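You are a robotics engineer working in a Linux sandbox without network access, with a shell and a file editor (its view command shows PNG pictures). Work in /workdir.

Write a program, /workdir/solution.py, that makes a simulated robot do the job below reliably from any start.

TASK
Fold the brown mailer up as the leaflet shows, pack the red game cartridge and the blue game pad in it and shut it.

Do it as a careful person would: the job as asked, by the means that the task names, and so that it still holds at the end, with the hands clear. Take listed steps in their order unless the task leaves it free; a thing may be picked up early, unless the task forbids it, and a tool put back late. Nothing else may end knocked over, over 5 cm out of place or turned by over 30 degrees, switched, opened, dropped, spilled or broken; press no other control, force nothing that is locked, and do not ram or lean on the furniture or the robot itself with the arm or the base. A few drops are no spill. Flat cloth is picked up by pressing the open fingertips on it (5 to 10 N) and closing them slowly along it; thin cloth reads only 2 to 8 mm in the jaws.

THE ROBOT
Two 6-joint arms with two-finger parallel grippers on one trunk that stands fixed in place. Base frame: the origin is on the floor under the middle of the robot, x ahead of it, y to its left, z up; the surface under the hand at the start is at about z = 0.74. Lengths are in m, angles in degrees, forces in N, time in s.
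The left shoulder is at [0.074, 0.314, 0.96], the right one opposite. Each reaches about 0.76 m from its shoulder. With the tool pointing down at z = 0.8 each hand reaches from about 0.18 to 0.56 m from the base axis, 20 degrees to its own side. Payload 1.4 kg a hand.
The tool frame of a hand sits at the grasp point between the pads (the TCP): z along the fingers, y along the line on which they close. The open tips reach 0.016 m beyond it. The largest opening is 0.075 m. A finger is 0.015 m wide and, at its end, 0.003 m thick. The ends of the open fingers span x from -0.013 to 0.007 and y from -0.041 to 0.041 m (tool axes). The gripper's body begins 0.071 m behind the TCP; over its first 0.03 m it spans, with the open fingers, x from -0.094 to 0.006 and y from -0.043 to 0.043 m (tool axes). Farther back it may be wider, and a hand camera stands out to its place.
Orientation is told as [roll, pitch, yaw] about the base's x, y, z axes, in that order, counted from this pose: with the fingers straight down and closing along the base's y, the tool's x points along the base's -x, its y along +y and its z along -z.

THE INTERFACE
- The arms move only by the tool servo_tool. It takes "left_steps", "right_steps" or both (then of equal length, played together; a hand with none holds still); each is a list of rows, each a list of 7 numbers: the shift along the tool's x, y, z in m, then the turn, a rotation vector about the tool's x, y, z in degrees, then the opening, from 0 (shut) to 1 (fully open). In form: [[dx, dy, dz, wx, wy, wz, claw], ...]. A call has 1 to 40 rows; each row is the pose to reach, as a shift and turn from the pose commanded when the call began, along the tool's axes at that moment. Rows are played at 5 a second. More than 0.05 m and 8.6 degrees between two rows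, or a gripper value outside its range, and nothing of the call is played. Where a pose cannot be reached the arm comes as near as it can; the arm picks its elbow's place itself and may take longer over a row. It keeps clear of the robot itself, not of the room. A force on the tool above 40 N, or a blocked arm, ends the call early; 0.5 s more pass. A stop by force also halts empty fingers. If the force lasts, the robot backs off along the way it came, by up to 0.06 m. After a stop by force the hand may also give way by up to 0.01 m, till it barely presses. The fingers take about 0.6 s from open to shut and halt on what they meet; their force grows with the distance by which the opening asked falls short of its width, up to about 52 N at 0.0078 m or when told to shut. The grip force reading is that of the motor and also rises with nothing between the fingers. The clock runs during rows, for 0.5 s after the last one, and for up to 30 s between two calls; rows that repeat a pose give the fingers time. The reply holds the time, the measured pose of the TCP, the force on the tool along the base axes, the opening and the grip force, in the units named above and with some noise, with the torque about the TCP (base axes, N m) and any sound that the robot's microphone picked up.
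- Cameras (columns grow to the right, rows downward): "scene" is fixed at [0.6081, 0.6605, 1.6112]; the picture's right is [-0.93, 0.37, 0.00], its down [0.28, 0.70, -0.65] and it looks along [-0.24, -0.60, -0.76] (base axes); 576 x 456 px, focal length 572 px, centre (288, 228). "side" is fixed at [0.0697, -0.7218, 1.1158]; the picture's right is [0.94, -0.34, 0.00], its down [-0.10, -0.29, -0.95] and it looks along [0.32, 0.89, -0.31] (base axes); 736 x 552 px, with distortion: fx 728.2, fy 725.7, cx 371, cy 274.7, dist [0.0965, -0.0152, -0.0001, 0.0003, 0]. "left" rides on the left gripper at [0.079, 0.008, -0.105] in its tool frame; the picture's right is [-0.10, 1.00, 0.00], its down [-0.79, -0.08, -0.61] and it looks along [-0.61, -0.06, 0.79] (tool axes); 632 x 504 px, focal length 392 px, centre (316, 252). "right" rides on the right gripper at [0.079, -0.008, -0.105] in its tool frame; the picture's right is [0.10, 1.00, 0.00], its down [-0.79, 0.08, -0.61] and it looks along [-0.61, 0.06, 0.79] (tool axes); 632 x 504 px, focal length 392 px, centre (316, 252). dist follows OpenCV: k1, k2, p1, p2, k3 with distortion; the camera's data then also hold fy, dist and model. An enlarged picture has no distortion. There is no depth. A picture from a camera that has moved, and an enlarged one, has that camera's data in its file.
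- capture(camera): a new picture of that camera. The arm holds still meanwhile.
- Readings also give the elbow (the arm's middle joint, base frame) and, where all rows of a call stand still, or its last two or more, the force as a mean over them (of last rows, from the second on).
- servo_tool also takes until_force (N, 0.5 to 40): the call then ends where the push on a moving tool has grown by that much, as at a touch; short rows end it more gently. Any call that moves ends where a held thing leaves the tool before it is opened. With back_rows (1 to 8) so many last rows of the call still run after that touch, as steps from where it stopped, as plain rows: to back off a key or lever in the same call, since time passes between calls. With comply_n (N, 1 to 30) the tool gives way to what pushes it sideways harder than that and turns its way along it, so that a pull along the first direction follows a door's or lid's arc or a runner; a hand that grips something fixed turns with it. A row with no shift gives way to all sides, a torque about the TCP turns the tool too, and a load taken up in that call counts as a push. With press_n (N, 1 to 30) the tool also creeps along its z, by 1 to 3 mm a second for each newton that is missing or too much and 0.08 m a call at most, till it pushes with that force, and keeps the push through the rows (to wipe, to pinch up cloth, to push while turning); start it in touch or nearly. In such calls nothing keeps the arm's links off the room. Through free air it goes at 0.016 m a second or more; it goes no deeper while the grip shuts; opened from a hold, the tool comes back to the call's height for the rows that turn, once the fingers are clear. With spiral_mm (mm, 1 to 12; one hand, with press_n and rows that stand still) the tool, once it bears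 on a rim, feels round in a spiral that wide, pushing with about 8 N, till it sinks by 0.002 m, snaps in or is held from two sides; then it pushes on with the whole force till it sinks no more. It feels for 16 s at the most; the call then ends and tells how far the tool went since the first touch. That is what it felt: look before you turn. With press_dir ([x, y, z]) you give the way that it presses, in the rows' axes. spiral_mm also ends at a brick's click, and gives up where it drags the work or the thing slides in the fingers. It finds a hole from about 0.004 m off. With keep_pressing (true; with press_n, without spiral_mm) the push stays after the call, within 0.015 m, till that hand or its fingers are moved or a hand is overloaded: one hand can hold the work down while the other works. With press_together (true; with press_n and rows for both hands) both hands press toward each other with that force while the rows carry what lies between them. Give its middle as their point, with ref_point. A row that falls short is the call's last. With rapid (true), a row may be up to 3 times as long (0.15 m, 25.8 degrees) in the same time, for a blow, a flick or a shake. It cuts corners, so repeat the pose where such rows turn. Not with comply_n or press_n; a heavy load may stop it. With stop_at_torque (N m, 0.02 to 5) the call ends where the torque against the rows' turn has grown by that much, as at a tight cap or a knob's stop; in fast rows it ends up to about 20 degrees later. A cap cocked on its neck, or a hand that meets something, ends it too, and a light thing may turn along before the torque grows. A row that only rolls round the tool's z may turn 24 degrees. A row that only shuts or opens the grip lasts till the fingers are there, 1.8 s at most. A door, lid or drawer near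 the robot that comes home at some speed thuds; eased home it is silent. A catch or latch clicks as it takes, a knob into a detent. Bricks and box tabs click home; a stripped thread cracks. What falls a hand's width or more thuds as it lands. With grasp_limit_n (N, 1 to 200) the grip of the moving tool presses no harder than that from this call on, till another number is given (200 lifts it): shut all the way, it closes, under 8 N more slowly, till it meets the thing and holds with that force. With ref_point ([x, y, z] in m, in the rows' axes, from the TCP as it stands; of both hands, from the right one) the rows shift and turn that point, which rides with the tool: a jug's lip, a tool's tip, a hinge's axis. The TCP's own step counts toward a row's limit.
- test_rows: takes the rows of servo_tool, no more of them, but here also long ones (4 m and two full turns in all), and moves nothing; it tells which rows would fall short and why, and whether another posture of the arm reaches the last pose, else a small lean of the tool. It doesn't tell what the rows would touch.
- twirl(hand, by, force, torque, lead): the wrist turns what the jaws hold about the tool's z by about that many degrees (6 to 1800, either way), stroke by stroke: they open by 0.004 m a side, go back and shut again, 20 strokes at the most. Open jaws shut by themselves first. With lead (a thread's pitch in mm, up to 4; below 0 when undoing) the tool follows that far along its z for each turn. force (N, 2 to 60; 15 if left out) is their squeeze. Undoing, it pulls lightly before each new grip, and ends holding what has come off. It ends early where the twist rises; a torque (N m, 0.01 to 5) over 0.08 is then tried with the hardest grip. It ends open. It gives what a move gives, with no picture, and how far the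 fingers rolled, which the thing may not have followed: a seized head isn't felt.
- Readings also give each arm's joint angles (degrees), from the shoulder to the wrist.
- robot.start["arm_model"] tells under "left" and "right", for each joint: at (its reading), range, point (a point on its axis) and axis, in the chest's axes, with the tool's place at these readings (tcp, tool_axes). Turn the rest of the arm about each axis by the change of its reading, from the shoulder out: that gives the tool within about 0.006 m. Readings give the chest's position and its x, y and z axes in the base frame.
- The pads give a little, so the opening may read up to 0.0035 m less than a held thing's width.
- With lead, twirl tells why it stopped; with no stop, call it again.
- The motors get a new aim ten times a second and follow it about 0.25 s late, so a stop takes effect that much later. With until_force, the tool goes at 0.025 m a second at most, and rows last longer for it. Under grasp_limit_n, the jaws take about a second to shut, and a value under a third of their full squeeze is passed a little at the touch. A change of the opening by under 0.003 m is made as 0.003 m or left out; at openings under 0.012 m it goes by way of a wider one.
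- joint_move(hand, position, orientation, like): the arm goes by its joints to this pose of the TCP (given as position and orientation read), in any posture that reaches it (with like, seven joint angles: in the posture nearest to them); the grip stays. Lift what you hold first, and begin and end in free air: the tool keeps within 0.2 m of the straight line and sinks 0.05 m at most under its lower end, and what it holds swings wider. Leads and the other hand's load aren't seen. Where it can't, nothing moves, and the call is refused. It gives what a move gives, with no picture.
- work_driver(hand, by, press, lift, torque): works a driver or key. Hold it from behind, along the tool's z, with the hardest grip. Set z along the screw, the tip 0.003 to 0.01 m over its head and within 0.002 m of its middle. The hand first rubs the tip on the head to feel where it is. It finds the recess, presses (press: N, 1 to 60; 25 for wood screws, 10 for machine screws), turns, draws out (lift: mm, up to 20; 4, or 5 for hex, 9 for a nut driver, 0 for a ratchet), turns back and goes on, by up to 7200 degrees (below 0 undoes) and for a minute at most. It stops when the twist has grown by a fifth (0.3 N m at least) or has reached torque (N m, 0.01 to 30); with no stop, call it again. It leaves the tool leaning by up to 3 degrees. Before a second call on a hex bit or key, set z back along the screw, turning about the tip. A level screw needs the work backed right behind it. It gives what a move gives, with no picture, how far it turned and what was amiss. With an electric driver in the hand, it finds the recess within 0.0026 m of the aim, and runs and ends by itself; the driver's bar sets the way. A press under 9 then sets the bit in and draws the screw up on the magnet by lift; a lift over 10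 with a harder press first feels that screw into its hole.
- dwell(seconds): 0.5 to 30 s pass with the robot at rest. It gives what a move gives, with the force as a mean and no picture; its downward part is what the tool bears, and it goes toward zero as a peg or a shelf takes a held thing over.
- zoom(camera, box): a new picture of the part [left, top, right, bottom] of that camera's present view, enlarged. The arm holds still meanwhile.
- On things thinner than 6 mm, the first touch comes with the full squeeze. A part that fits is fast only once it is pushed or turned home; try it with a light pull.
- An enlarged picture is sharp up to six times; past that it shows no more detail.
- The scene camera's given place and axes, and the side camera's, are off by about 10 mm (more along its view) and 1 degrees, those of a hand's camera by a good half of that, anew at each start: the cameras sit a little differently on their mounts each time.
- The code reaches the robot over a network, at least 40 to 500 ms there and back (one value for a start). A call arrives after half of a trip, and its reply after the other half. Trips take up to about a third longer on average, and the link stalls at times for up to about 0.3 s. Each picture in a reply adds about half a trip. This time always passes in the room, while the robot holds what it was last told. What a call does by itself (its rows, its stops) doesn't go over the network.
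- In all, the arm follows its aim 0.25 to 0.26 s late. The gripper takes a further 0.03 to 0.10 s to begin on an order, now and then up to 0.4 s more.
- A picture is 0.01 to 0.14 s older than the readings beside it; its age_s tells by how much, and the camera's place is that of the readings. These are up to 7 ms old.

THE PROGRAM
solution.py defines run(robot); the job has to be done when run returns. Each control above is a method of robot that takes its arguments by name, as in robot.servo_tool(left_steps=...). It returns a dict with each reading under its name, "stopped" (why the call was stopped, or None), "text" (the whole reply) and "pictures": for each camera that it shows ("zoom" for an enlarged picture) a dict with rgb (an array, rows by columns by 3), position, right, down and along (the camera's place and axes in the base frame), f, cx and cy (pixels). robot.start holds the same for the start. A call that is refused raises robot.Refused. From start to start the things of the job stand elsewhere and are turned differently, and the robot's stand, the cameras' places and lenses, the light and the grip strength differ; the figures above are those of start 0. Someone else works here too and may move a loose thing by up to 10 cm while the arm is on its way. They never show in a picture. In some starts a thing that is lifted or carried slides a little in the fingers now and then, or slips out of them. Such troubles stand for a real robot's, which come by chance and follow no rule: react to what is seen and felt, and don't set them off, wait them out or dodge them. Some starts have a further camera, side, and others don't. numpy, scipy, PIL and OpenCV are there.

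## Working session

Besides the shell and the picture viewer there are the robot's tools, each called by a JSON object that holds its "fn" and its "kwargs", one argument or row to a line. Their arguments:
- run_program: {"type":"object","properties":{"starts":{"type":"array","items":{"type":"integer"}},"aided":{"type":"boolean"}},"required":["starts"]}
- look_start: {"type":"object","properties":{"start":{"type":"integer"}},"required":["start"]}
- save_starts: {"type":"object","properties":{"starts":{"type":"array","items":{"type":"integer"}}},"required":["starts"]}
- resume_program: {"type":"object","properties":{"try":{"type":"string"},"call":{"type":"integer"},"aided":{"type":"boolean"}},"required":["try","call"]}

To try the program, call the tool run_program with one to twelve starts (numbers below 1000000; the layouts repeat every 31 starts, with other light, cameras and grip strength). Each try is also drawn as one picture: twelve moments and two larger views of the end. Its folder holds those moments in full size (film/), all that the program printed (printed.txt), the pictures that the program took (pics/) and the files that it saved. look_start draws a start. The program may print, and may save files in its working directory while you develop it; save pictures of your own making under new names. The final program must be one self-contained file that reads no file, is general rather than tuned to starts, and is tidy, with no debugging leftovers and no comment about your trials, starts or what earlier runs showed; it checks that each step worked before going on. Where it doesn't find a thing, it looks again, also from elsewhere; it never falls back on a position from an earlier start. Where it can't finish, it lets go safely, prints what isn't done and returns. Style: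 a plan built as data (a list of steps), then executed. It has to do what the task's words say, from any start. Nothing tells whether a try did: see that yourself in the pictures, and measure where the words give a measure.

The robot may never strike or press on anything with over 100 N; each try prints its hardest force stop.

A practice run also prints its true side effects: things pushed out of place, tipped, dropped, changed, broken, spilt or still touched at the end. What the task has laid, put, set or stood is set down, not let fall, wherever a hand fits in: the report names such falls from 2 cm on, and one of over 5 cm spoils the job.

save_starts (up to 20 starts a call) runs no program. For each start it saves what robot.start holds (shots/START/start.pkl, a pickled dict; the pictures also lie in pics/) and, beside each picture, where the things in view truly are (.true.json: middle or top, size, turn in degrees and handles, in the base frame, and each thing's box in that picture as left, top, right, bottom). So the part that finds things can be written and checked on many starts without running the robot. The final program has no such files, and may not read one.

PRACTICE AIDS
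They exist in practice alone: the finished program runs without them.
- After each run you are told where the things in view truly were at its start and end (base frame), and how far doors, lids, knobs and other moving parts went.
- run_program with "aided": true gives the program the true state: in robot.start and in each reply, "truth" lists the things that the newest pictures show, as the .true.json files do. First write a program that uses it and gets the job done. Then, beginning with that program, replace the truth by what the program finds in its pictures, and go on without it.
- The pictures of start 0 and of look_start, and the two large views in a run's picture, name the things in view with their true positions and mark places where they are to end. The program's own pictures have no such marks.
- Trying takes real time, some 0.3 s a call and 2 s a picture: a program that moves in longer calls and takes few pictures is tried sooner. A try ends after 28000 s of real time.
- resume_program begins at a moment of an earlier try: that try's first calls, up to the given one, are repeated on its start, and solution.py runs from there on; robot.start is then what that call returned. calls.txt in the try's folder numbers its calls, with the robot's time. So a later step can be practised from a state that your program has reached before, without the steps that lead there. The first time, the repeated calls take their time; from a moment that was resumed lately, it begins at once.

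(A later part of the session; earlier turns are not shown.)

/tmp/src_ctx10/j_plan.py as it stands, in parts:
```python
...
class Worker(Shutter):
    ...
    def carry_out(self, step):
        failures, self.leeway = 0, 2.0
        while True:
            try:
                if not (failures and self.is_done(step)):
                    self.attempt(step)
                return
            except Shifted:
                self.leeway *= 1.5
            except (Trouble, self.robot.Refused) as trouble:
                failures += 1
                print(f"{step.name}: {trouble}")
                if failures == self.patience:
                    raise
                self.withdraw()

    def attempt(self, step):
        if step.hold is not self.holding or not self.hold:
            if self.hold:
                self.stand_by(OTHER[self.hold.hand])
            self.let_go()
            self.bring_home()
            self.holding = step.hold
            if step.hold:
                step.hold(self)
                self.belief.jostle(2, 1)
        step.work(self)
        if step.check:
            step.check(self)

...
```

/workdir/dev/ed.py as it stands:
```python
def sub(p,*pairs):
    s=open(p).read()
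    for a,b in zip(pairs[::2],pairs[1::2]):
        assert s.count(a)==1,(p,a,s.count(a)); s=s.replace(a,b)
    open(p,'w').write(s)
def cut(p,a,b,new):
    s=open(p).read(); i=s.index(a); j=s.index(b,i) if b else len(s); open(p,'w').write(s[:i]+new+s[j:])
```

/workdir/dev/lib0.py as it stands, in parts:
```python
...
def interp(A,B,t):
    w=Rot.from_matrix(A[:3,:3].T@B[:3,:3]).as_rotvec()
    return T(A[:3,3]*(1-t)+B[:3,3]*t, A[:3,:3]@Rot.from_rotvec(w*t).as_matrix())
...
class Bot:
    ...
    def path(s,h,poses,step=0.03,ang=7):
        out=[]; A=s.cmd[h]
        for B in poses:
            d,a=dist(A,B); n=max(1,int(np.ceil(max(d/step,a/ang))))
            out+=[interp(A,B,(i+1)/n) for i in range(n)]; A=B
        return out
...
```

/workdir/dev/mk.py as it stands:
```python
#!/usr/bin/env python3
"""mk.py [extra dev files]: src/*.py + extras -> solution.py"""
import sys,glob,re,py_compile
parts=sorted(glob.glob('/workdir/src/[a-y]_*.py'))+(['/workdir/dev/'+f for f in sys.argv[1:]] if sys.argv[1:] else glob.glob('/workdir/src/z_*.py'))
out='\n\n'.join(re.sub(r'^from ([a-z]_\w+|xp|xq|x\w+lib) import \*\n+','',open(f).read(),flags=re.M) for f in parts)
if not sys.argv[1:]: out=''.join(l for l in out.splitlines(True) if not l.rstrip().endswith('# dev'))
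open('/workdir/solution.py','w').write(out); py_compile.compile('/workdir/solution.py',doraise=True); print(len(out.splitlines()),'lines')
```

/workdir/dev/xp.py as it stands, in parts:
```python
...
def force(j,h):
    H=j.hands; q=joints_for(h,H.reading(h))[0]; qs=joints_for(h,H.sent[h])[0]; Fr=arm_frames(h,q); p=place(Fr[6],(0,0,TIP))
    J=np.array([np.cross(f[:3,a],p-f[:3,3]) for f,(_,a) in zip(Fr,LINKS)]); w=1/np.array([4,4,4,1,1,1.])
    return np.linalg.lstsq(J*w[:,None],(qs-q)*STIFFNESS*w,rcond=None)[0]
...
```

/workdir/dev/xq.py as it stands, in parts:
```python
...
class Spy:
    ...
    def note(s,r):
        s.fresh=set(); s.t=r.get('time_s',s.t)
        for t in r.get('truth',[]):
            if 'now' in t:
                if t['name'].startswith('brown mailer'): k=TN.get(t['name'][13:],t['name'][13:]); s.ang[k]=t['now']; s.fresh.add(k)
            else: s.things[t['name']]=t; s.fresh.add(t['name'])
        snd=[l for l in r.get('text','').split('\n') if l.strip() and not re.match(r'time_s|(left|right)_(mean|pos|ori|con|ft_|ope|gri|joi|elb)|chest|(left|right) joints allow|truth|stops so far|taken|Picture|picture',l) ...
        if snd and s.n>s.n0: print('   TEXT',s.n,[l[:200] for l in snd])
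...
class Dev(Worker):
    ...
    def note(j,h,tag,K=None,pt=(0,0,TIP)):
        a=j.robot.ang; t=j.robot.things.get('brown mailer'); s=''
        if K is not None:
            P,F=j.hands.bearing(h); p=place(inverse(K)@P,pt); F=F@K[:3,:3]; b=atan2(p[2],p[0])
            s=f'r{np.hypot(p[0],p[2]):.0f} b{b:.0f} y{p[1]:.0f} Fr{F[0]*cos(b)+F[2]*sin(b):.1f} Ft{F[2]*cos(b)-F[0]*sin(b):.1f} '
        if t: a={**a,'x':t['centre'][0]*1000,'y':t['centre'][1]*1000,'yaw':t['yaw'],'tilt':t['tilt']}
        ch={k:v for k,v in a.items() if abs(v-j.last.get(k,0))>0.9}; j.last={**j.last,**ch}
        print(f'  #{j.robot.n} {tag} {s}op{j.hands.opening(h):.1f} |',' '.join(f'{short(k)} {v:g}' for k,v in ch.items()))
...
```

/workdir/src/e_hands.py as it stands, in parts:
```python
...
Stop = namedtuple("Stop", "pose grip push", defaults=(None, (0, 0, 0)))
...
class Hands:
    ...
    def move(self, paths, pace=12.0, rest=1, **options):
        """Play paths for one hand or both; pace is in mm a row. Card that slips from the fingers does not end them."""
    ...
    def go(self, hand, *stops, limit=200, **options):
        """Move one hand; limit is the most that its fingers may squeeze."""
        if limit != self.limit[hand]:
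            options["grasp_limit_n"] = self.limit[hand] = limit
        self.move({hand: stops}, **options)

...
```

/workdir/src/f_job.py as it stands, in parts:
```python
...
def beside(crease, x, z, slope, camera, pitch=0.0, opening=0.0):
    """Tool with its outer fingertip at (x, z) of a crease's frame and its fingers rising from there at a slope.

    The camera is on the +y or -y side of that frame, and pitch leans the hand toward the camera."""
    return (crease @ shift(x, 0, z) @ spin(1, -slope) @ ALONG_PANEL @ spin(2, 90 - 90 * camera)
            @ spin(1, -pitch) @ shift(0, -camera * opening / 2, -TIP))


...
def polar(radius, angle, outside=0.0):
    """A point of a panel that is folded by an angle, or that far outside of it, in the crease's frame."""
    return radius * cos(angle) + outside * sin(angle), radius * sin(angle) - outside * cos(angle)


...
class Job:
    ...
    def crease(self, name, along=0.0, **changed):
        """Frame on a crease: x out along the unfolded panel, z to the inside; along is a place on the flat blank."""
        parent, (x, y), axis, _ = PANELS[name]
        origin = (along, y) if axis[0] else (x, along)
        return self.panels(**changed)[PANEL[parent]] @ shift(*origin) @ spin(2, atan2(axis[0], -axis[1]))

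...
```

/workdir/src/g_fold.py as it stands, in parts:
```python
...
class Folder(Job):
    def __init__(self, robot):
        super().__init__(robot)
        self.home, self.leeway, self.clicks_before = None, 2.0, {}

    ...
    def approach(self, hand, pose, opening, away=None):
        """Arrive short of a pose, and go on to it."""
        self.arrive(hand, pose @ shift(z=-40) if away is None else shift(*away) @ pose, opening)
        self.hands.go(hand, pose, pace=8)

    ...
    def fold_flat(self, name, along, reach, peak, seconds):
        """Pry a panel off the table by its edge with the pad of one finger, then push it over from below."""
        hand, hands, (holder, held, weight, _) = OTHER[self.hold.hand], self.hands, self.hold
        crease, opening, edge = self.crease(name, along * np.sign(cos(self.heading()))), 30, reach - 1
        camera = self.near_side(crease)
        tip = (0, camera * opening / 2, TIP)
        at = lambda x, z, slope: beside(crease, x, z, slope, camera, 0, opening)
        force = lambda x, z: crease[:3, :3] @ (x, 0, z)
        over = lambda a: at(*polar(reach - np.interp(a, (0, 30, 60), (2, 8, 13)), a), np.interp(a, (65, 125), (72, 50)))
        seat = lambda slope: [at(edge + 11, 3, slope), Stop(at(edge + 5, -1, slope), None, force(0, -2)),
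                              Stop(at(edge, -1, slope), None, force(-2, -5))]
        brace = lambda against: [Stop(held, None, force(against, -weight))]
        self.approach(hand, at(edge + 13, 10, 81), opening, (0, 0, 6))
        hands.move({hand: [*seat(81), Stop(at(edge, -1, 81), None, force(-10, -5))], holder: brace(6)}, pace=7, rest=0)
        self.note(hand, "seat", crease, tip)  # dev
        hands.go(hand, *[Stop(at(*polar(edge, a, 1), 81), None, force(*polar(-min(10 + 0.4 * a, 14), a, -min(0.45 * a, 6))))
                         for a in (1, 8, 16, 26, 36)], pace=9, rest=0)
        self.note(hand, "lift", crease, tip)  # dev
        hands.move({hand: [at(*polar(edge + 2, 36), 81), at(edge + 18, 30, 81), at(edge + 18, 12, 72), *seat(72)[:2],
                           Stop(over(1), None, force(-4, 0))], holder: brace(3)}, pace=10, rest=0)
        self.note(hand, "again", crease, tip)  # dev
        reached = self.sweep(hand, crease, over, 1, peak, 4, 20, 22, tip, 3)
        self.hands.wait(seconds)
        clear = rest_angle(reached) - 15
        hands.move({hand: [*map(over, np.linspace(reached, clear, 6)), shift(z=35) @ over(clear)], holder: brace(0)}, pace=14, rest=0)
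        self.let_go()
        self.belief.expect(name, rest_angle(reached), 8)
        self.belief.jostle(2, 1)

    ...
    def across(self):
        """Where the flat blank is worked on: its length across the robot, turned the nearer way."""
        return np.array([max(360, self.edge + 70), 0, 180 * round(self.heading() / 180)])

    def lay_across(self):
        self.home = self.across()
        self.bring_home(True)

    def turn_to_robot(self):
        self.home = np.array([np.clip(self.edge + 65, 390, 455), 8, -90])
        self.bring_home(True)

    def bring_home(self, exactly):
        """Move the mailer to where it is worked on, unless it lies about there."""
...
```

```bash
cd /workdir; cat dev/xq.py dev/y1.py
```

```text
from j_plan import *
import pickle, os, time, json
say=print
def print(*a,**k):
    with open('log.txt','a') as f: say(*a,file=f)
np.set_printoptions(precision=1, suppress=True, linewidth=220)
TN={'front wall':'front','back wall':'back','tuck flap':'flap','left lid wing':'left wing','right lid wing':'right wing'}
def short(n): return ''.join(w[0].upper() if w in('left','right') else w[:3] for w in n.split())
class Spy:
    def __init__(s,robot,n=0):
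        s.r=robot; s.start=robot.start; s.Refused=robot.Refused; s.n=s.n0=n; s.ang={}; s.things={}; s.t=0; s.note(robot.start)
    def note(s,r):
        s.fresh=set(); s.t=r.get('time_s',s.t)
        for t in r.get('truth',[]):
            if 'now' in t:
                if t['name'].startswith('brown mailer'): k=TN.get(t['name'][13:],t['name'][13:]); s.ang[k]=t['now']; s.fresh.add(k)
            else: s.things[t['name']]=t; s.fresh.add(t['name'])
        snd=[l for l in r.get('text','').split('\n') if l.strip() and not re.match(r'time_s|(left|right)_(mean|pos|ori|con|ft_|ope|gri|joi|elb)|chest|(left|right) joints allow|truth|stops so far|taken|Picture|picture',l)]
        if snd and s.n>s.n0: print('   TEXT',s.n,[l[:200] for l in snd])
    def __getattr__(s,k):
        f=getattr(s.r,k)
        def g(*a,**kw):
            r=f(*a,**kw); s.n+=1; s.note(r); return r
        return g
    def pose(s):
        t=s.things.get('brown mailer'); return t and np.array([t['centre'][0]*1000,t['centre'][1]*1000,t['yaw']])
def pd(a,b): d=a-b; d[2]=wrap(d[2]); return d
class Dev(Worker):
    last={}; teach=False; offset=None; looks=0
    def note(j,h,tag,K=None,pt=(0,0,TIP)):
        a=j.robot.ang; t=j.robot.things.get('brown mailer'); s=''
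        if K is not None:
            P,F=j.hands.bearing(h); p=place(inverse(K)@P,pt); F=F@K[:3,:3]; b=atan2(p[2],p[0])
            s=f'r{np.hypot(p[0],p[2]):.0f} b{b:.0f} y{p[1]:.0f} Fr{F[0]*cos(b)+F[2]*sin(b):.1f} Ft{F[2]*cos(b)-F[0]*sin(b):.1f} '
        if t: a={**a,'x':t['centre'][0]*1000,'y':t['centre'][1]*1000,'yaw':t['yaw'],'tilt':t['tilt']}
        ch={k:v for k,v in a.items() if abs(v-j.last.get(k,0))>0.9}; j.last={**j.last,**ch}
        print(f'  #{j.robot.n} {tag} {s}op{j.hands.opening(h):.1f} |',' '.join(f'{short(k)} {v:g}' for k,v in ch.items()))
    def view(j,camera):
        v=super().view(camera); fi=v.find_item; spy=j.robot
        pickle.dump(dict(n=spy.n,hand=camera,camera=v.camera,cast=j.casts[camera],arms=np.packbits(v.arms),reading=j.hands.reading(camera) if camera in HANDS else None,x=j.belief.x.copy(),cov=j.belief.cov.astype('f8'),mounts=j.belief.mounts,ang=dict(spy.ang),fresh=spy.fresh,things=spy.things,offset=j.offset,step=j.step),open(f'view{spy.n:03d}.pkl','wb'))
        def logged(item):
            v.last=None; w=fi(item); t=spy.things.get(item.name)
            print(f'  item#{spy.n} {camera} {item.name[:3]}',v.last and np.array(v.last),None if w is None else w[:2,3],'' if w is None or not t else f'err {np.r_[w[:2,3]-np.multiply(t["centre"][:2],1000),wrap(2*(atan2(w[1,0],w[0,0])-t["yaw"]-90))/2]}')
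            return w
        v.find_item=logged
        return v
    def attempt(j,step,c=False):
        try: super().attempt(step,c)
        except Shifted: print('  shifted'); raise
    def hook(j):
        see=j.belief.see
        def logged(view,hand,reading,doubtful=()):
            b,spy=j.belief,j.robot; x0=b.x.copy(); q=see(view,hand,reading,doubtful); j.looks+=1
            open(f'see{spy.n:03d}.json','w').write(json.dumps(list(doubtful)))
            tp=spy.pose(); e=None if tp is None or 'brown mailer' not in spy.fresh else pd(b.x[:3],tp)
            ok=bool(q and q>FITS); s=''
            for c in CREASES:
                bad=c in spy.fresh and abs(b.angle(c)-spy.ang[c])>5
                if c in doubtful or bad: s+=f' {short(c)} {x0[crease_index(c)]:.0f}>{b.angle(c):.0f}~{b.doubt(c):.1f}({spy.ang.get(c)}{"" if c in spy.fresh else "?"}){"!" if bad else ""}'
                if bad and j.teach and (ok or c not in doubtful) and abs(b.angle(c)-spy.ang[c])>8: b.expect(c,spy.ang[c],1)
            if e is not None and ok:
                if j.offset is not None and j.step>0 and (norm((e-j.offset)[:2])>4.5 or abs((e-j.offset)[2])>2.5):
                    s+=' POSE!'
                    if j.teach: b.x[:3]=b.x[:3]-e+j.offset
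                else: j.offset=e if j.offset is None or j.step==0 else 0.7*j.offset+0.3*e
            print(f'  see#{spy.n} {hand[0]} q{q and round(q,2)} d{b.x[:3]-x0[:3]} e{e}{s}')
            return q
        j.belief.see=logged
    def state(j):
        s=j.robot; t=s.things.get('brown mailer')
        return f'{t and s.pose()} '+' '.join(f'{short(k)} {v:.0f}{"" if k in s.fresh else "?"}' for k,v in s.ang.items() if abs(v)>1.5)
    def save(j):
        s=j.robot
        pickle.dump(dict(job=dict(casts=j.casts,edge=j.edge,worker=j.worker,home=j.home,clicks_before=j.clicks_before,leeway=2.0,offset=j.offset,step=j.step),hold=j.hold and tuple(j.hold),holding=[k for k,p in enumerate(PLAN) if p.hold is j.holding][0],places={k.name:v for k,v in j.places.items()},
            lens={h:{**s.start['pictures'][h],'rgb':np.zeros((504,632,1),np.uint8)} for h in HANDS},mounts=j.belief.mounts,x=j.belief.x,cov=j.belief.cov,sent=j.hands.sent,clicks=j.hands.clicks,grip=j.hands.grip,reply={k:v for k,v in j.hands.reply.items() if k not in('pictures','truth')},ang=s.ang,things=s.things),open(f'ck{s.n}.pkl','wb'))
def dev_job(robot,src=None,call_=None):
    spy=Spy(robot,call_ or 0)
    if src:
        ck=pickle.load(open(f'/workdir/runs/{src}/ck{call_}.pkl','rb'))
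        spy.start={**ck['reply'],'pictures':ck['lens']}
        j=Dev.__new__(Dev); j.__dict__.update(ck['job']); j.hold=ck['hold'] and Hold(*ck['hold']); j.holding=PLAN[ck['holding']].hold; j.carried=None
        j.places={i:ck['places'][i.name] for i in (CARTRIDGE,PAD) if i.name in ck['places']}
        j.robot=spy; j.belief=Belief(ck['mounts']); j.belief.x,j.belief.cov=ck['x'],ck['cov']
        j.hands=Hands(spy,j.belief); j.hands.sent,j.hands.grip=ck['sent'],ck['grip'];  j.hands.clicks=ck.get("clicks",0); spy.ang={**ck['ang'],**spy.ang}; spy.things={**ck['things'],**spy.things}
    else: j=Dev(spy); j.step=0
    j.hook(); return j
def play(j,until=99,most=4):
    t0=time.process_time(); end='ok'
    try:
        while j.step<min(until,len(PLAN)):
            j.carry_out(PLAN[j.step]); j.step+=1; j.save()
            print(f'== {j.step-1} {PLAN[j.step-1].name} ck{j.robot.n} t={j.robot.t:.0f} cpu={time.process_time()-t0:.0f}',j.state(),f'edge {j.edge}'*(j.step==1),flush=True)
        if j.step==len(PLAN): j.withdraw(); j.hands.snap('scene')
    except Exception as e:
        import traceback; end=f'FAILED {PLAN[min(j.step,len(PLAN)-1)].name}: {e!r}'
        if not isinstance(e,Trouble): print(traceback.format_exc())
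    print('END',end,j.step,j.state()); say(end[:70],j.step)
from xq import *
def run(robot):
    j=dev_job(robot); j.teach=False; j.patience=3; play(j)
```

```bash
cd /workdir && cat src/h_pack.py src/i_shut.py src/j_plan.py src/z_run.py
```

```text
from g_fold import *

# ---------------------------------------------------------------- packing

# Ways to take an item, the best first: how far the hand leans, how far its tips are from the middle, and its turn.
GRASPS = [(pitch, along, turn) for turn in (0, 90) for pitch, along in ((10, -5), (20, -5), (30, -8), (40, -18), (50, -28), (58, -32))]


def grasp(pitch, along):
    """Tool across an item, in the item's frame."""
    return upright((along, 0, 5 + 6 * sin(pitch)), 0, pitch, 180)


class Packer(Folder):
    def __init__(self, robot):
        super().__init__(robot)
        self.places, self.carried = {}, None

    def seek(self, item):
        for view in self.overviews([item.hand, OTHER[item.hand]], ((400, 290), (400, 90), (580, 290), (580, 90), (400, 450))):
            where = view.find_item(item)
            if where is not None:
                return where
        raise Trouble(f"the {item.name} is nowhere to be seen")

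    def way_to_take(self, item, where):
        """The item's frame, turned to suit the arm, and the best grasp that is in reach."""
        ways = [way for way in GRASPS if not way[2] or item.length < OPEN - 6]
        rooms = np.array([[min(self.hands.room(item.hand, shift(z=z) @ where @ spin(2, turn + flip) @ grasp(*way)) for z in (0, 25))
                           for flip in (0, 180)] for *way, turn in ways])
        best = np.argmax(np.minimum(rooms.max(1), 8))
        return where @ spin(2, ways[best][2] + 180 * rooms[best].argmax()), ways[best]

    def hover(self, item):
        """Bring the open hand over an item. Gives the item's frame as seen from there, and the grasp."""
        where = self.places.pop(item, None)
        self.stand_by(OTHER[item.hand])
        for aside in (0, 0, 20, -20, 35, -35):
            where, way = self.way_to_take(item, self.seek(item) if where is None else where)
            pose = where @ grasp(*way[:2]) @ shift(abs(aside), aside, -70)
            while self.hands.room(item.hand, pose) < 2 and pose[0, 3] > 400:
                pose = shift(-10) @ pose
            self.travel(item.hand, pose, OPEN)
            seen = self.view(item.hand).find_item(item)
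            if seen is not None and norm((seen - where)[:3, 3]) < 15:
                self.places[item] = seen
                return self.way_to_take(item, seen)
            where = seen
        raise Trouble(f"the {item.name} does not show from above")

    def pick(self, item, where, way):
        """Take an item just off the table. Gives the tool's pose in the item's frame."""
        hand, hands, pose = item.hand, self.hands, where @ grasp(*way[:2])
        self.travel(hand, shift(z=25) @ pose, OPEN)
        hands.settle(hand, shift(z=25) @ pose, 1.5)
        hands.go(hand, hands.lead(hand, shift(z=25) @ pose) @ pose, pace=8)
        if hands.pose(hand)[2, 3] > pose[2, 3] + 7:
            raise Trouble(f"the fingers came down on the {item.name}")
        hands.settle(hand, pose, 1.5, 2)
        hands.go(hand, Stop(hands.aim(hand), 0), pace=8, rest=3)
        held = inverse(where) @ hands.pose(hand)
        self.carried = item
        self.note(hand, f"picked {twist(inverse(pose) @ hands.pose(hand))}")  # dev
        self.carry(item, shift(z=20) @ pose)
        return shift(y=-held[1, 3]) @ spin(2, -atan2(-held[0, 1], held[1, 1])) @ held

    def carry(self, item, *stops, **options):
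        self.hands.go(item.hand, *stops, **options)
        if self.hands.opening(item.hand) < item.width - 8:
            raise Trouble(f"the {item.name} is not in the fingers")

    def set_down(self, item, pose, lead, opening):
        self.carry(item, down(lead @ pose, 1), pace=5, rest=2)
        self.note(item.hand, f"put {twist(inverse(pose) @ self.hands.pose(item.hand))}")  # dev
        self.hands.set_grip(item.hand, opening, pace=6)
        self.carried = None

    def clear_away(self, item):
        """Move an item to where it is in easy reach and clear of all that the mailer will do."""
        hand, hands, goal = item.hand, self.hands, self.across()
        swept = np.vstack([place(lying(*pose), RIM_POINT[::6]) for pose in np.linspace(self.belief.x[:3], goal, 9)])
        free = lambda spot: min(norm(swept[:, :2] - spot).min() - 85, norm(spot - goal[:2]) - 325)
        where, way = self.hover(item)
        if free(where[:2, 3]) < 0 or way != GRASPS[0]:
            spots = [np.array((x, y * SIDE[hand])) for x in np.arange(goal[0], min(self.edge + 300, 541), 20) for y in range(340, item.farthest, 20)]
            spot = max(spots, key=lambda spot: min(free(spot), 10) - norm(spot - where[:2, 3]) / 50)
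            held = self.pick(item, where, way)
            pose = self.roomiest(hand, [lying(*spot, yaw) @ held for yaw in (0, 30 * SIDE[hand])], lambda pose: [pose])
            self.carry(item, *self._leg(hand, hands.aim(hand), shift(z=20) @ pose), pace=25)
            hands.settle(hand, shift(z=20) @ pose, 2)
            self.set_down(item, pose, hands.lead(hand, shift(z=20) @ pose), OPEN)
            self.places[item] = pose @ inverse(held)
            if free(self.hover(item)[0][:2, 3]) < min(free(spot), 0) - 15:
                raise Trouble(f"the {item.name} is still in the way")
        self.stand_by(hand)

    def pack(self, item):
        """Lay an item into the mailer, on what is there. The hand leans away from the open lid."""
        hand, hands, level = item.hand, self.hands, item.level
        if self.hover(item)[1] != GRASPS[0]:
            self.clear_away(item)
        held = self.pick(item, *self.hover(item))
        at = lambda x, y, z, roll: (self.belief.mailer() @ shift(x * OUTWARD[hand], y, z + item.width / 2 * sin(roll))
                                    @ spin(0, roll) @ spin(2, 90 + 90 * OUTWARD[hand]) @ held)
        over, near = at(0, -6, 72, 15), at(0, 2 - level / 5, CARD + level + 14, 10)
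        self.carry(item, *self._leg(hand, hands.aim(hand), at(190, -6, 20, 15)), at(165, -6, 75, 15), over, pace=25)
        hands.settle(hand, over)
        self.carry(item, hands.lead(hand, over) @ near, pace=8)
        hands.settle(hand, near)
        lead = hands.lead(hand, near)
        self.set_down(item, at(0, 4 - level / 5, CARD + level, 10), lead, item.width + 5)
        hands.go(hand, lead @ near, lead @ over, pace=10)
        self.places.pop(item)
        self.belief.jostle(2, 1)

    def check_packed(self, item):
        """Make sure that an item lies within the walls."""
        for hand in (item.hand, OTHER[item.hand]):
            view = self.overlook(hand, self.spot(0, -10, 20), 230)
            self.belief.see(view, hand, self.hands.reading(hand))
            points = view.on_plane(np.argwhere(view.tinted(item, 0.4) & ~view.arms)[:, ::-1], TABLE + CARD + item.level + 12)
            points = place(inverse(self.belief.mailer()), points)[:, :2]
            inside = points[(abs(points) < (78, 52)).all(1)]
            self.note(hand, f"packed {len(inside)} of {(norm(points) < 140).sum()} area {len(inside) > 3 and cv2.contourArea(cv2.convexHull(np.float32(inside)))}")  # dev
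            if len(inside) > 0.9 * (norm(points) < 140).sum() + 50:
                if cv2.contourArea(cv2.convexHull(np.float32(inside))) > 0.5 * item.length * item.width:
                    return
        raise Trouble(f"the {item.name} is not in the mailer")
from h_pack import *

# ---------------------------------------------------------------- shutting

LID, FLAP, PALM = 94.4, 51.6, 84.0


class Shutter(Packer):
    def fold_wing(self, side):
        name, peak = side + " wing", 158
        over = lambda a, radius=36, height=48: self.tab_pose(name, a, radius, height, ((5, 63, 20), (47, 65, 70)))
        behind = min(self.belief.angle(name), 60) - 17
        self.approach(side, over(behind, 40), 0, (over(behind, 70, 58) - over(behind, 40))[:3, 3])
        crease = self.crease(name, 155)
        self.note(side, "behind", crease)  # dev
        self.sweep(side, crease, over, behind, peak, 2.2, 3.5, 36)
        self.hands.wait(6)
        self.note(side, "held", crease)  # dev
        self.hands.go(side, *map(over, np.linspace(peak, 70, 5)), over(60, 70, 58), pace=16, rest=0)
        self.belief.expect(name, 92, 6)
        self.note(side, "wing")  # dev

    def bend_flap(self, hand):
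        """With the open fingers on both sides of the lid, the palm bends the flap over."""
        hands, peak = self.hands, 114
        crease = self.crease("flap", 28 * OUTWARD[hand])

        def cage(angle, above=0):
            x, z = np.add(polar(FLAP, angle), polar(above, 22, 57))
            return beside(crease, x, z, 22, -OUTWARD[hand], 28, OPEN) @ shift(-6, 0, PALM)

        angle = self.belief.angle("flap")
        self.approach(hand, cage(angle, 15), OPEN, (cage(angle, 90) - cage(angle, 15))[:3, 3])
        hands.settle(hand, cage(angle, 15), 1.5)
        hands.go(hand, *[down(cage(a), np.interp(a, (30, 60), (0, 3.5))) for a in np.linspace(angle, peak, 8)], pace=8, rest=5)
        self.note(hand, "cage", crease)  # dev
        hands.go(hand, *map(cage, (90, 70, 55)), cage(55, 90), pace=14)
        self.belief.expect("flap", 56, 6)
        self.note(hand, "flap")  # dev

    def on_lid(self, hand, x, z, slope, opening, force=0.0):
        """The open fingers across the lid's crease, the hind tip at (x, z) of that crease."""
        return down(beside(self.crease("lid"), x, z, slope, -OUTWARD[hand], 20, opening) @ shift(-6), force, opening)

    @staticmethod
    def wedge(lid, flap, off=0.0):
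        """Place, slope and opening of fingers that have one tip on the lid and the other on the flap."""
        slope = np.interp(lid, (0, 20, 67), (14, 10, 27))
        front = np.add(polar(LID, lid), polar(35, lid + flap, CARD / 2 + off))
        across, normal = np.array(polar(0, slope, 1)), np.array(polar(0, lid, 1))
        opening = min((CARD / 2 + off - front @ normal) / (across @ normal), OPEN)
        return *(front + opening * across), slope, opening

    def back_up(self, hand):
        """Set the shut fingers behind the back wall, so that the mailer cannot slide away."""
        side = OUTWARD[hand]
        behind = lambda y: self.belief.mailer() @ pointing((0, y, 34), (0.93 * side, 0.12, 0.35), (0, -1, 0))
        self.approach(hand, behind(66), 0, self.belief.mailer()[:3, :3] @ (20 * side, 12, 12))
        self.hands.settle(hand, behind(66), 1.5)
        self.hands.go(hand, self.hands.lead(hand, behind(66)) @ behind(56), pace=4)
        self.hands.settle(hand, behind(56), 1.5, 1)
        self.hold = Hold(hand, behind(66), 0, False)
        self.note(hand, f"backs {place(inverse(self.belief.mailer()) @ self.hands.pose(hand), (0, 0, TIP))}")  # dev

    def shut_lid(self, hand):
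        """One fingertip keeps the flap bent while the other tips the lid, until the flap is behind the front wall."""
        hands, bent = self.hands, 118
        wedge = lambda lid, flap, off=0.0: self.on_lid(hand, *self.wedge(lid, flap, off), np.interp(flap, (60, 100), (0, 2.5)))
        lid, flap = self.belief.angle("lid"), self.belief.angle("flap")
        start = wedge(lid, flap, 8)
        self.approach(hand, start.pose, start.grip, (0, 0, 20))
        way = ((lid + 2, 65, 3), (lid + 4, 80, 1), (lid + 6, 95), (lid + 10, 108), (max(25, lid + 11), 114), (max(38, lid + 12), bent), (50, bent))
        hands.go(hand, *[wedge(*stop) for stop in way], pace=5)
        hands.settle(hand, wedge(50, bent).pose, 1.5)
        self.note(hand, "settled")  # dev
        lead = hands.lead(hand, wedge(50, bent).pose)
        hands.go(hand, *[Stop(lead @ wedge(a, bent).pose, wedge(a, bent).grip) for a in (58, 58, 66)], pace=4, rest=3)
        self.note(hand, "in")  # dev
        along = norm(self.wedge(66, bent)[:2])
        press = lambda angle, slope, opening, force: self.on_lid(hand, *polar(along, angle, CARD / 2), slope, opening, force)
        hands.go(hand, press(67, 14, 52, 4), press(70, 5, OPEN, 4), pace=6)
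        self.note(hand, "opened")  # dev
        hands.go(hand, press(80, 5, OPEN, 6), press(90, 5, OPEN, 8), press(90, 5, OPEN, 12), pace=5)
        self.note(hand, "down")  # dev
        hands.wait(8)
        hands.go(hand, press(90, 5, OPEN, 0), shift(z=40) @ press(90, 5, OPEN, 0).pose)
        self.let_go()
        self.belief.expect("lid", 88, 4)
        self.belief.expect("flap", 91, 2)
        self.note(hand, "shut")  # dev
from i_shut import *

# ---------------------------------------------------------------- the plan

# A step holds the mailer with one hand (or not), works on it, and checks what came of it.
Step = namedtuple("Step", "name hold work check")


def folded(**ranges):
    return call("check", {name.replace("_", " "): angles for name, angles in ranges.items()})


ON_LID = call("press_flat", "flap", x=-15, y=135, yaw=300, lean=24, toward=296, opening=50, force=17)
ON_BASE = call("press_flat", "front", x=-35, y=24, yaw=60, lean=28, toward=60, opening=50, force=17)
ON_MIDDLE = call("press_flat", "back", x=30, y=0, yaw=0, lean=15, toward=270, opening=0, force=10)
BY_FRONT = call("hold_wall", "left", "front", along=62, radius=36, pitch=38)
BY_BACK = call("hold_wall", "left", "back", along=71, radius=48, pitch=-47)
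BY_RIGHT_SIDE = call("hold_side", "right")
BY_FRONT_WITH = {hand: call("hold_wall", hand, "front", along=42, radius=40, pitch=28) for hand in HANDS}
BEHIND = call("back_up", "right")
EAR, WING = (70, 110), (82, 125)

PLAN = [
    Step("find the mailer", None, call("survey"), None),
    Step("clear the cartridge away", None, call("clear_away", CARTRIDGE), None),
    Step("clear the pad away", None, call("clear_away", PAD), None),
    Step("lay the blank across", None, call("lay_across"), None),
    Step("lift the flap's edge", ON_LID, call("fold_flat", "flap", along=0, reach=FLAP, peak=55, seconds=0.5), folded(flap=(20, 60))),
    Step("raise the front wall", ON_BASE, call("fold_flat", "front", along=-35, reach=58, peak=112, seconds=3), folded(front=(48, 100))),
    Step("bend the front wall upright", None, call("bend_front"),
         folded(front=(83, 100), left_front_ear=(-45, 45), right_front_ear=(-45, 45))),
    Step("raise the back wall", ON_MIDDLE, call("raise_back"), folded(back=(38, 95))),
    Step("turn the mailer to the robot", None, call("turn_to_robot"), None),
    Step("bend the back wall upright", None, call("bend_back", "left"), folded(back=(66, 95))),
    Step("fold the right front ear in", BY_FRONT, call("fold_ear", "right", "front"), folded(right_front_ear=EAR)),
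    Step("fold the right back ear in", BY_BACK, call("fold_ear", "right", "back"), folded(right_back_ear=EAR)),
    Step("fold the right side", BY_BACK, call("fold_side", "right"), call("check_side", "right")),
    Step("fold the left front ear in", BY_RIGHT_SIDE, call("fold_ear", "left", "front"), folded(left_front_ear=EAR)),
    Step("fold the left back ear in", BY_RIGHT_SIDE, call("fold_ear", "left", "back"), folded(left_back_ear=EAR)),
    Step("fold the left side", BY_RIGHT_SIDE, call("fold_side", "left"), call("check_side", "left")),
    Step("pack the cartridge", None, call("pack", CARTRIDGE), call("check_packed", CARTRIDGE)),
    Step("pack the pad", None, call("pack", PAD), call("check_packed", PAD)),
    Step("fold the right wing in", BY_FRONT_WITH["left"], call("fold_wing", "right"), folded(right_wing=WING)),
    Step("fold the left wing in", BY_FRONT_WITH["right"], call("fold_wing", "left"), folded(left_wing=WING)),
    Step("bend the flap in", None, call("bend_flap", "left"), folded(flap=(45, 95), lid=(-15, 30))),
    Step("shut the lid", BEHIND, call("shut_lid", "left"), folded(lid=(82, 100))),
]


class Worker(Shutter):
    """Carries steps out, and tries again where they fail."""
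    holding, patience = None, 4

    def carry_out(self, step):
        failures, self.leeway = 0, 2.0
        while True:
            try:
                self.attempt(step, failures > 0)
                return
            except Shifted:
                self.leeway *= 1.5
                if self.leeway > 60:
                    raise Trouble("the mailer does not stay in place")
            except (Trouble, self.robot.Refused) as trouble:
                failures, self.leeway = failures + 1, 2.0
                print(f"{step.name}: {trouble}")
                if failures == self.patience:
                    raise
                self.withdraw()
                if self.is_done(step):
                    return

    def attempt(self, step, carefully=False):
        if step.hold is not self.holding or not self.hold:
            if self.hold:
                self.stand_by(OTHER[self.hold.hand])
            self.let_go()
            self.bring_home(carefully)
            self.holding = step.hold
            if step.hold:
                step.hold(self)
                self.belief.jostle(2, 1)
        step.work(self)
        if step.check:
            step.check(self)

    def is_done(self, step):
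        """Whether a step that failed has had its effect all the same."""
        try:
            (step.check or call("look", self.worker))(self)
            return bool(step.check)
        except Trouble:
            return False

    def withdraw(self):
        """Let go of everything and bring both hands clear."""
        hands = self.hands
        if self.carried:
            hand, self.carried = self.carried.hand, None
            if hands.opening(hand) > 30:
                hands.go(hand, shift(z=TABLE + TIP + 4 - hands.pose(hand)[2, 3]) @ hands.pose(hand), pace=6)
        for hand in sorted(HANDS, key=lambda hand: bool(self.hold) and hand == self.hold.hand):
            if self.hold and hand == self.hold.hand:
                self.let_go()
            self.back_off(hand)
            self.stand_by(hand)
        self.belief.jostle(5, 3, 3)

    def back_off(self, hand):
        """Stop pushing, let go of what is between the fingers, and draw them away from the mailer."""
        hands, pose = self.hands, self.hands.pose(hand)
        if self.gaps(hand, pose, hands.opening(hand)).min() < 10:
            hands.go(hand, pose)
            if hands.opening(hand) > hands.grip[hand] + 1:
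                hands.set_grip(hand, min(hands.opening(hand) + 14, OPEN), pace=6)
            ways = [way for far in (60, 30) for way in (pose @ shift(z=-far), shift(z=far) @ pose) if hands.room(hand, way) > 1]
            hands.go(hand, *ways[:1] or [pose])
from j_plan import *

def run(robot):
    worker, done = Worker(robot), 0
    try:
        for step in PLAN:
            worker.carry_out(step)
            done += 1
    except (Trouble, robot.Refused):
        print("Not done:", "; ".join(step.name for step in PLAN[done:]))
    try:
        worker.withdraw()
    except (Trouble, robot.Refused) as trouble:
        print("The hands could not be brought clear:", trouble)
    if done == len(PLAN):
        print("The mailer is folded, packed and shut.")
```

```bash
cd /workdir
python3 - <<'E'
import sys; sys.path.insert(0,'dev')
from ed import *
sub('g_fold','''        self.approach(hand, at(edge + 13, 10, 81), opening, (0, 0, 6))
        hands.move({hand: [*seat(81), Stop(at(edge, -1, 81), None, force(-10, -5))], holder: brace(6)}, pace=7, rest=0)''',
'''        self.approach(hand, at(edge + 13, 10, slope), opening, (0, 0, 6))
        hands.move({hand: [*seat, Stop(at(edge, -1), None, force(-10, -5))], holder: brace(6)}, pace=7, rest=0)''') if False else None
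E
cat dev/ed.py; cat dev/dry2.py
```

```text
def sub(p,*pairs):
    s=open(p).read()
    for a,b in zip(pairs[::2],pairs[1::2]):
        assert s.count(a)==1,(p,a,s.count(a)); s=s.replace(a,b)
    open(p,'w').write(s)
def cut(p,a,b,new):
    s=open(p).read(); i=s.index(a); j=s.index(b,i) if b else len(s); open(p,'w').write(s[:i]+new+s[j:])
"""dry2.py starts...: the whole plan on a kinematic stand-in"""
import sys; sys.path[:0]=['/workdir/src','/workdir/dev']
from xq import *
from builtins import print
import io, contextlib, traceback
class Dry:
    Refused=RuntimeError
    def __init__(s,start):
        s.start=dict(pickle.load(open(f'/workdir/shots/{start}/start.pkl','rb'))); s.t=0; s.pics=s.start['pictures']
        s.cmd={h:read_pose(s.start,h) for h in HANDS}; s.op={h:75. for h in HANDS}; s.start.update(s.reply())
    def reply(s):
        r=dict(stopped=None,text='click',time_s=round(s.t,1),pictures=s.pics)
        for h in HANDS:
            m=s.cmd[h]@DOWN
            r.update({h+'_position':m[:3,3]/1000,h+'_orientation':Rotation.from_matrix(m[:3,:3]).as_euler('xyz',degrees=True),h+'_contact_force':[0,0,0],h+'_ft_torque':[0,0,0],h+'_opening':max(s.op[h],4.5)/1000,h+'_gripper_force':0})
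        return r
    def servo_tool(s,**kw):
        for h in HANDS:
            if h+'_steps' in kw:
                rows=kw[h+'_steps']; n=len(rows); last=np.eye(4)
                for r in rows:
                    m=motion(np.multiply(r[:6],(1e3,1e3,1e3,1,1,1))); d=twist(inverse(last)@m); last=m
                    assert norm(d[:3])<=50 and norm(d[3:])<=8.6,d
                s.cmd[h]=s.cmd[h]@m; s.op[h]=rows[-1][6]*75
        s.t+=n/5+0.8; return s.reply()
    def dwell(s,seconds): s.t+=seconds; return s.reply()
    def capture(s,camera): s.t+=.5; return s.reply()
def truths(n):
    T={}
    for c in ('left','right','scene'):
        T.update({t['name']:t for t in json.load(open(f'/workdir/shots/{n}/pics/000_{c}.true.json'))['things']})
    return T
EDGE={11:390,27:345,4:320,17:320,24:320}
class Blind(Worker):
    def note(j,*a): pass
    def view(j,camera):
        j.hands.snap(camera); j.pics+=1
        class V:
            def table_edge(v): return j.E
            def find_mailer(v,*a): return j.M
            def find_item(v,item): return j.places.get(item,j.I[item]) if item not in j.moved else j.moved[item]
        return V()
    def glance(j,h,doubtful=()):
        j.view(h); j.belief.cov[:22,:22]=np.eye(22)*.3; return .9
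    def carry(j,item,*s,**o): j.hands.go(item.hand,*s,**o)
    def set_down(j,item,pose,lead,opening):
        super().set_down(item,pose,lead,opening); j.moved[item]=pose@inverse(j.heldp)
    def pick(j,item,where,way):
        j.heldp=super().pick(item,where,way); j.log.append(f'{item.name[:3]}{way}'); return j.heldp
    def check_packed(j,item): j.overlook(item.hand,j.spot(0,-10,20),230)
def trial(n,edge=None,yaw=None,until=99):
    T=truths(n); j=Blind(Dry(n)); t=T['brown mailer']; j.pics=0; j.log=[]; j.moved={}
    j.E=edge or EDGE.get(n,165); j.M=np.array([t['centre'][0]*1000,t['centre'][1]*1000,t['yaw'] if yaw is None else yaw])
    j.I={i:lying(T[i.name]['centre'][0]*1000,T[i.name]['centre'][1]*1000,T[i.name]['yaw']+90) if i.name in T else lying(420,330*SIDE[i.hand],0) for i in (CARTRIDGE,PAD)}
    t0=time.process_time(); bad=[]
    for k,step in enumerate(PLAN[:until]):
        try: j.leeway=99; j.attempt(step)
        except Trouble as e:
            fr=[f.name for f in traceback.extract_tb(e.__traceback__)][2:5]; bad.append(f'{k} {step.name}: {e} {fr}')
            if k<4: break
            j.hold=None; j.hands.robot.cmd={h:standing_by(h) for h in HANDS}; j.hands.reply=j.hands.robot.reply(); j.hands.sent=dict(j.hands.robot.cmd)
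    print(n,j.M,f't={j.hands.robot.t:.0f} pics={j.pics} cpu={time.process_time()-t0:.0f}',j.log,{i.name[:3]:m[:2,3].round() for i,m in j.moved.items()} if until<9 else '',*['\n    '+b for b in bad],flush=True)
    return j
if __name__=='__main__':
    for n in sys.argv[2:] or range(31): trial(int(n),until=int(sys.argv[1]))
```

```bash
cd /workdir && cp -r src /tmp/src_ctx11 && python3 - <<'E'
import sys; sys.path.insert(0,'dev')
from ed import *
cut('src/g_fold.py','''        at = lambda x, z, slope: beside(crease, x, z, slope, camera, 0, opening)''','''        self.note(hand, "again"''',
'''        at = lambda x, z, slope=(70, 64, 75)[self.failures % 3]: beside(crease, x, z, slope, camera, 0, opening)
        force = lambda x, z: crease[:3, :3] @ (x, 0, z)
        over = lambda a: at(*polar(reach - np.interp(a, (0, 30, 60), (2, 8, 13)), a), np.interp(a, (65, 125), (72, 50)))
        seat = [at(edge + 11, 3), Stop(at(edge + 5, -1), None, force(0, -2))]
        brace = lambda against: [Stop(held, None, force(against, -weight))]
        self.approach(hand, at(edge + 13, 10), opening, (0, 0, 6))
        hands.move({hand: seat + [Stop(at(edge, -1), None, force(-push, -5)) for push in (2, 10)], holder: brace(6)}, pace=7, rest=0)
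        self.note(hand, "seat", crease, tip)  # dev
        hands.go(hand, *[Stop(at(*polar(edge, a, 1)), None, force(*polar(-min(10 + 0.4 * a, 14), a, -min(0.45 * a, 6))))
                         for a in (1, 8, 16, 26, 36)], pace=9, rest=0)
        self.note(hand, "lift", crease, tip)  # dev
        hands.move({hand: [at(*polar(edge + 2, 36)), at(edge + 18, 30), at(edge + 18, 12), *seat, Stop(over(1), None, force(-4, 0))],
                    holder: brace(3)}, pace=10, rest=0)
''')
sub('src/g_fold.py','self.home, self.leeway, self.clicks_before = None, 2.0, {}','self.home, self.leeway, self.failures, self.clicks_before = None, 2.0, 0, {}')
sub('src/j_plan.py','''        failures, self.leeway = 0, 2.0
''','''        self.failures, self.leeway = 0, 2.0
''','self.attempt(step, failures > 0)','self.attempt(step)','failures, self.leeway = failures + 1, 2.0','self.failures, self.leeway = self.failures + 1, 2.0','if failures == self.patience','if self.failures == self.patience',
'def attempt(self, step, carefully=False)','def attempt(self, step)','self.bring_home(carefully)','self.bring_home(exactly=self.failures > 0)')
sub('src/g_fold.py','''        self.home = self.across()
        self.bring_home(True)''','''        self.home = self.across()
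        self.bring_home(exactly=True)''','''8, -90])
        self.bring_home(True)''','''8, -90])
        self.bring_home(exactly=True)''')
sub('dev/xq.py','''    def attempt(j,step,c=False):
        try: super().attempt(step,c)''','''    def attempt(j,step):
        try: super().attempt(step)''','leeway=2.0,','leeway=2.0,failures=0,')
E
time ./run.sh dev/dry2.py 22 3 21 22 24 25 26 28 29 2>&1 | cut -c1-220
```

```text
3 [354. 161.  25.] t=837 pics=61 cpu=40 ['blu(10, -5, 0)', 'red(10, -5, 0)', 'blu(10, -5, 0)'] 
21 [489. -10. 168.] t=852 pics=62 cpu=33 ['red(10, -5, 0)', 'blu(10, -5, 0)', 'red(10, -5, 0)', 'blu(10, -5, 0)'] 
22 [398.  50. -93.] t=827 pics=61 cpu=34 ['blu(10, -5, 0)', 'red(10, -5, 0)', 'blu(10, -5, 0)'] 
24 [494. -56. 158.] t=836 pics=61 cpu=33 ['red(10, -5, 0)', 'red(10, -5, 0)', 'blu(10, -5, 0)'] 
25 [378. -53. -82.] t=831 pics=61 cpu=36 ['red(10, -5, 0)', 'red(10, -5, 0)', 'blu(10, -5, 0)'] 
26 [ 461.  108. -109.] t=836 pics=61 cpu=37 ['blu(20, -5, 0)', 'red(10, -5, 0)', 'blu(10, -5, 0)'] 
28 [ 452. -108. -103.] t=855 pics=62 cpu=35 ['red(10, -5, 0)', 'blu(10, -5, 0)', 'red(10, -5, 0)', 'blu(10, -5, 0)'] 
29 [303. -84. -71.] t=850 pics=62 cpu=32 ['red(10, -5, 0)', 'blu(10, -5, 0)', 'red(10, -5, 0)', 'blu(10, -5, 0)'] 
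real	4m41.517s
user	4m40.908s
sys	0m0.636s
```

```bash
cd /workdir && python3 dev/mk.py xq.py y1.py && cat dev/tr.sh dev/lg.sh
```

```text
2087 lines
#!/bin/bash
# tr.sh RUN: troubles per start
for d in /workdir/runs/$1_start*; do echo "-- ${d##*start}: shifted $(grep -c shifted $d/log.txt) poorfit $(grep -cE 'q0\.[0-5]|q0\.6[0-4]? ' $d/log.txt) POSE $(grep -c 'POSE!' $d/log.txt)"; grep -E "^[a-z]|leant|out of reach|thud|crack" $d/log.txt | sed "s/ (the readings.*//; s/approached as far.*(row//" | cut -c1-${2:-120} | uniq; done
#!/bin/bash
# lg.sh RUN START STEP [width] [grep]: log of one step
awk -v k=$3 'BEGIN{on=(k==0)} on{print} /^== /{on=($2==k-1)}' /workdir/runs/$1_start$2/log.txt | grep -E "${5:-.}" | sed 's/array//g; s/  */ /g; s/\[ /[/g' | cut -c1-${4:-170}
```

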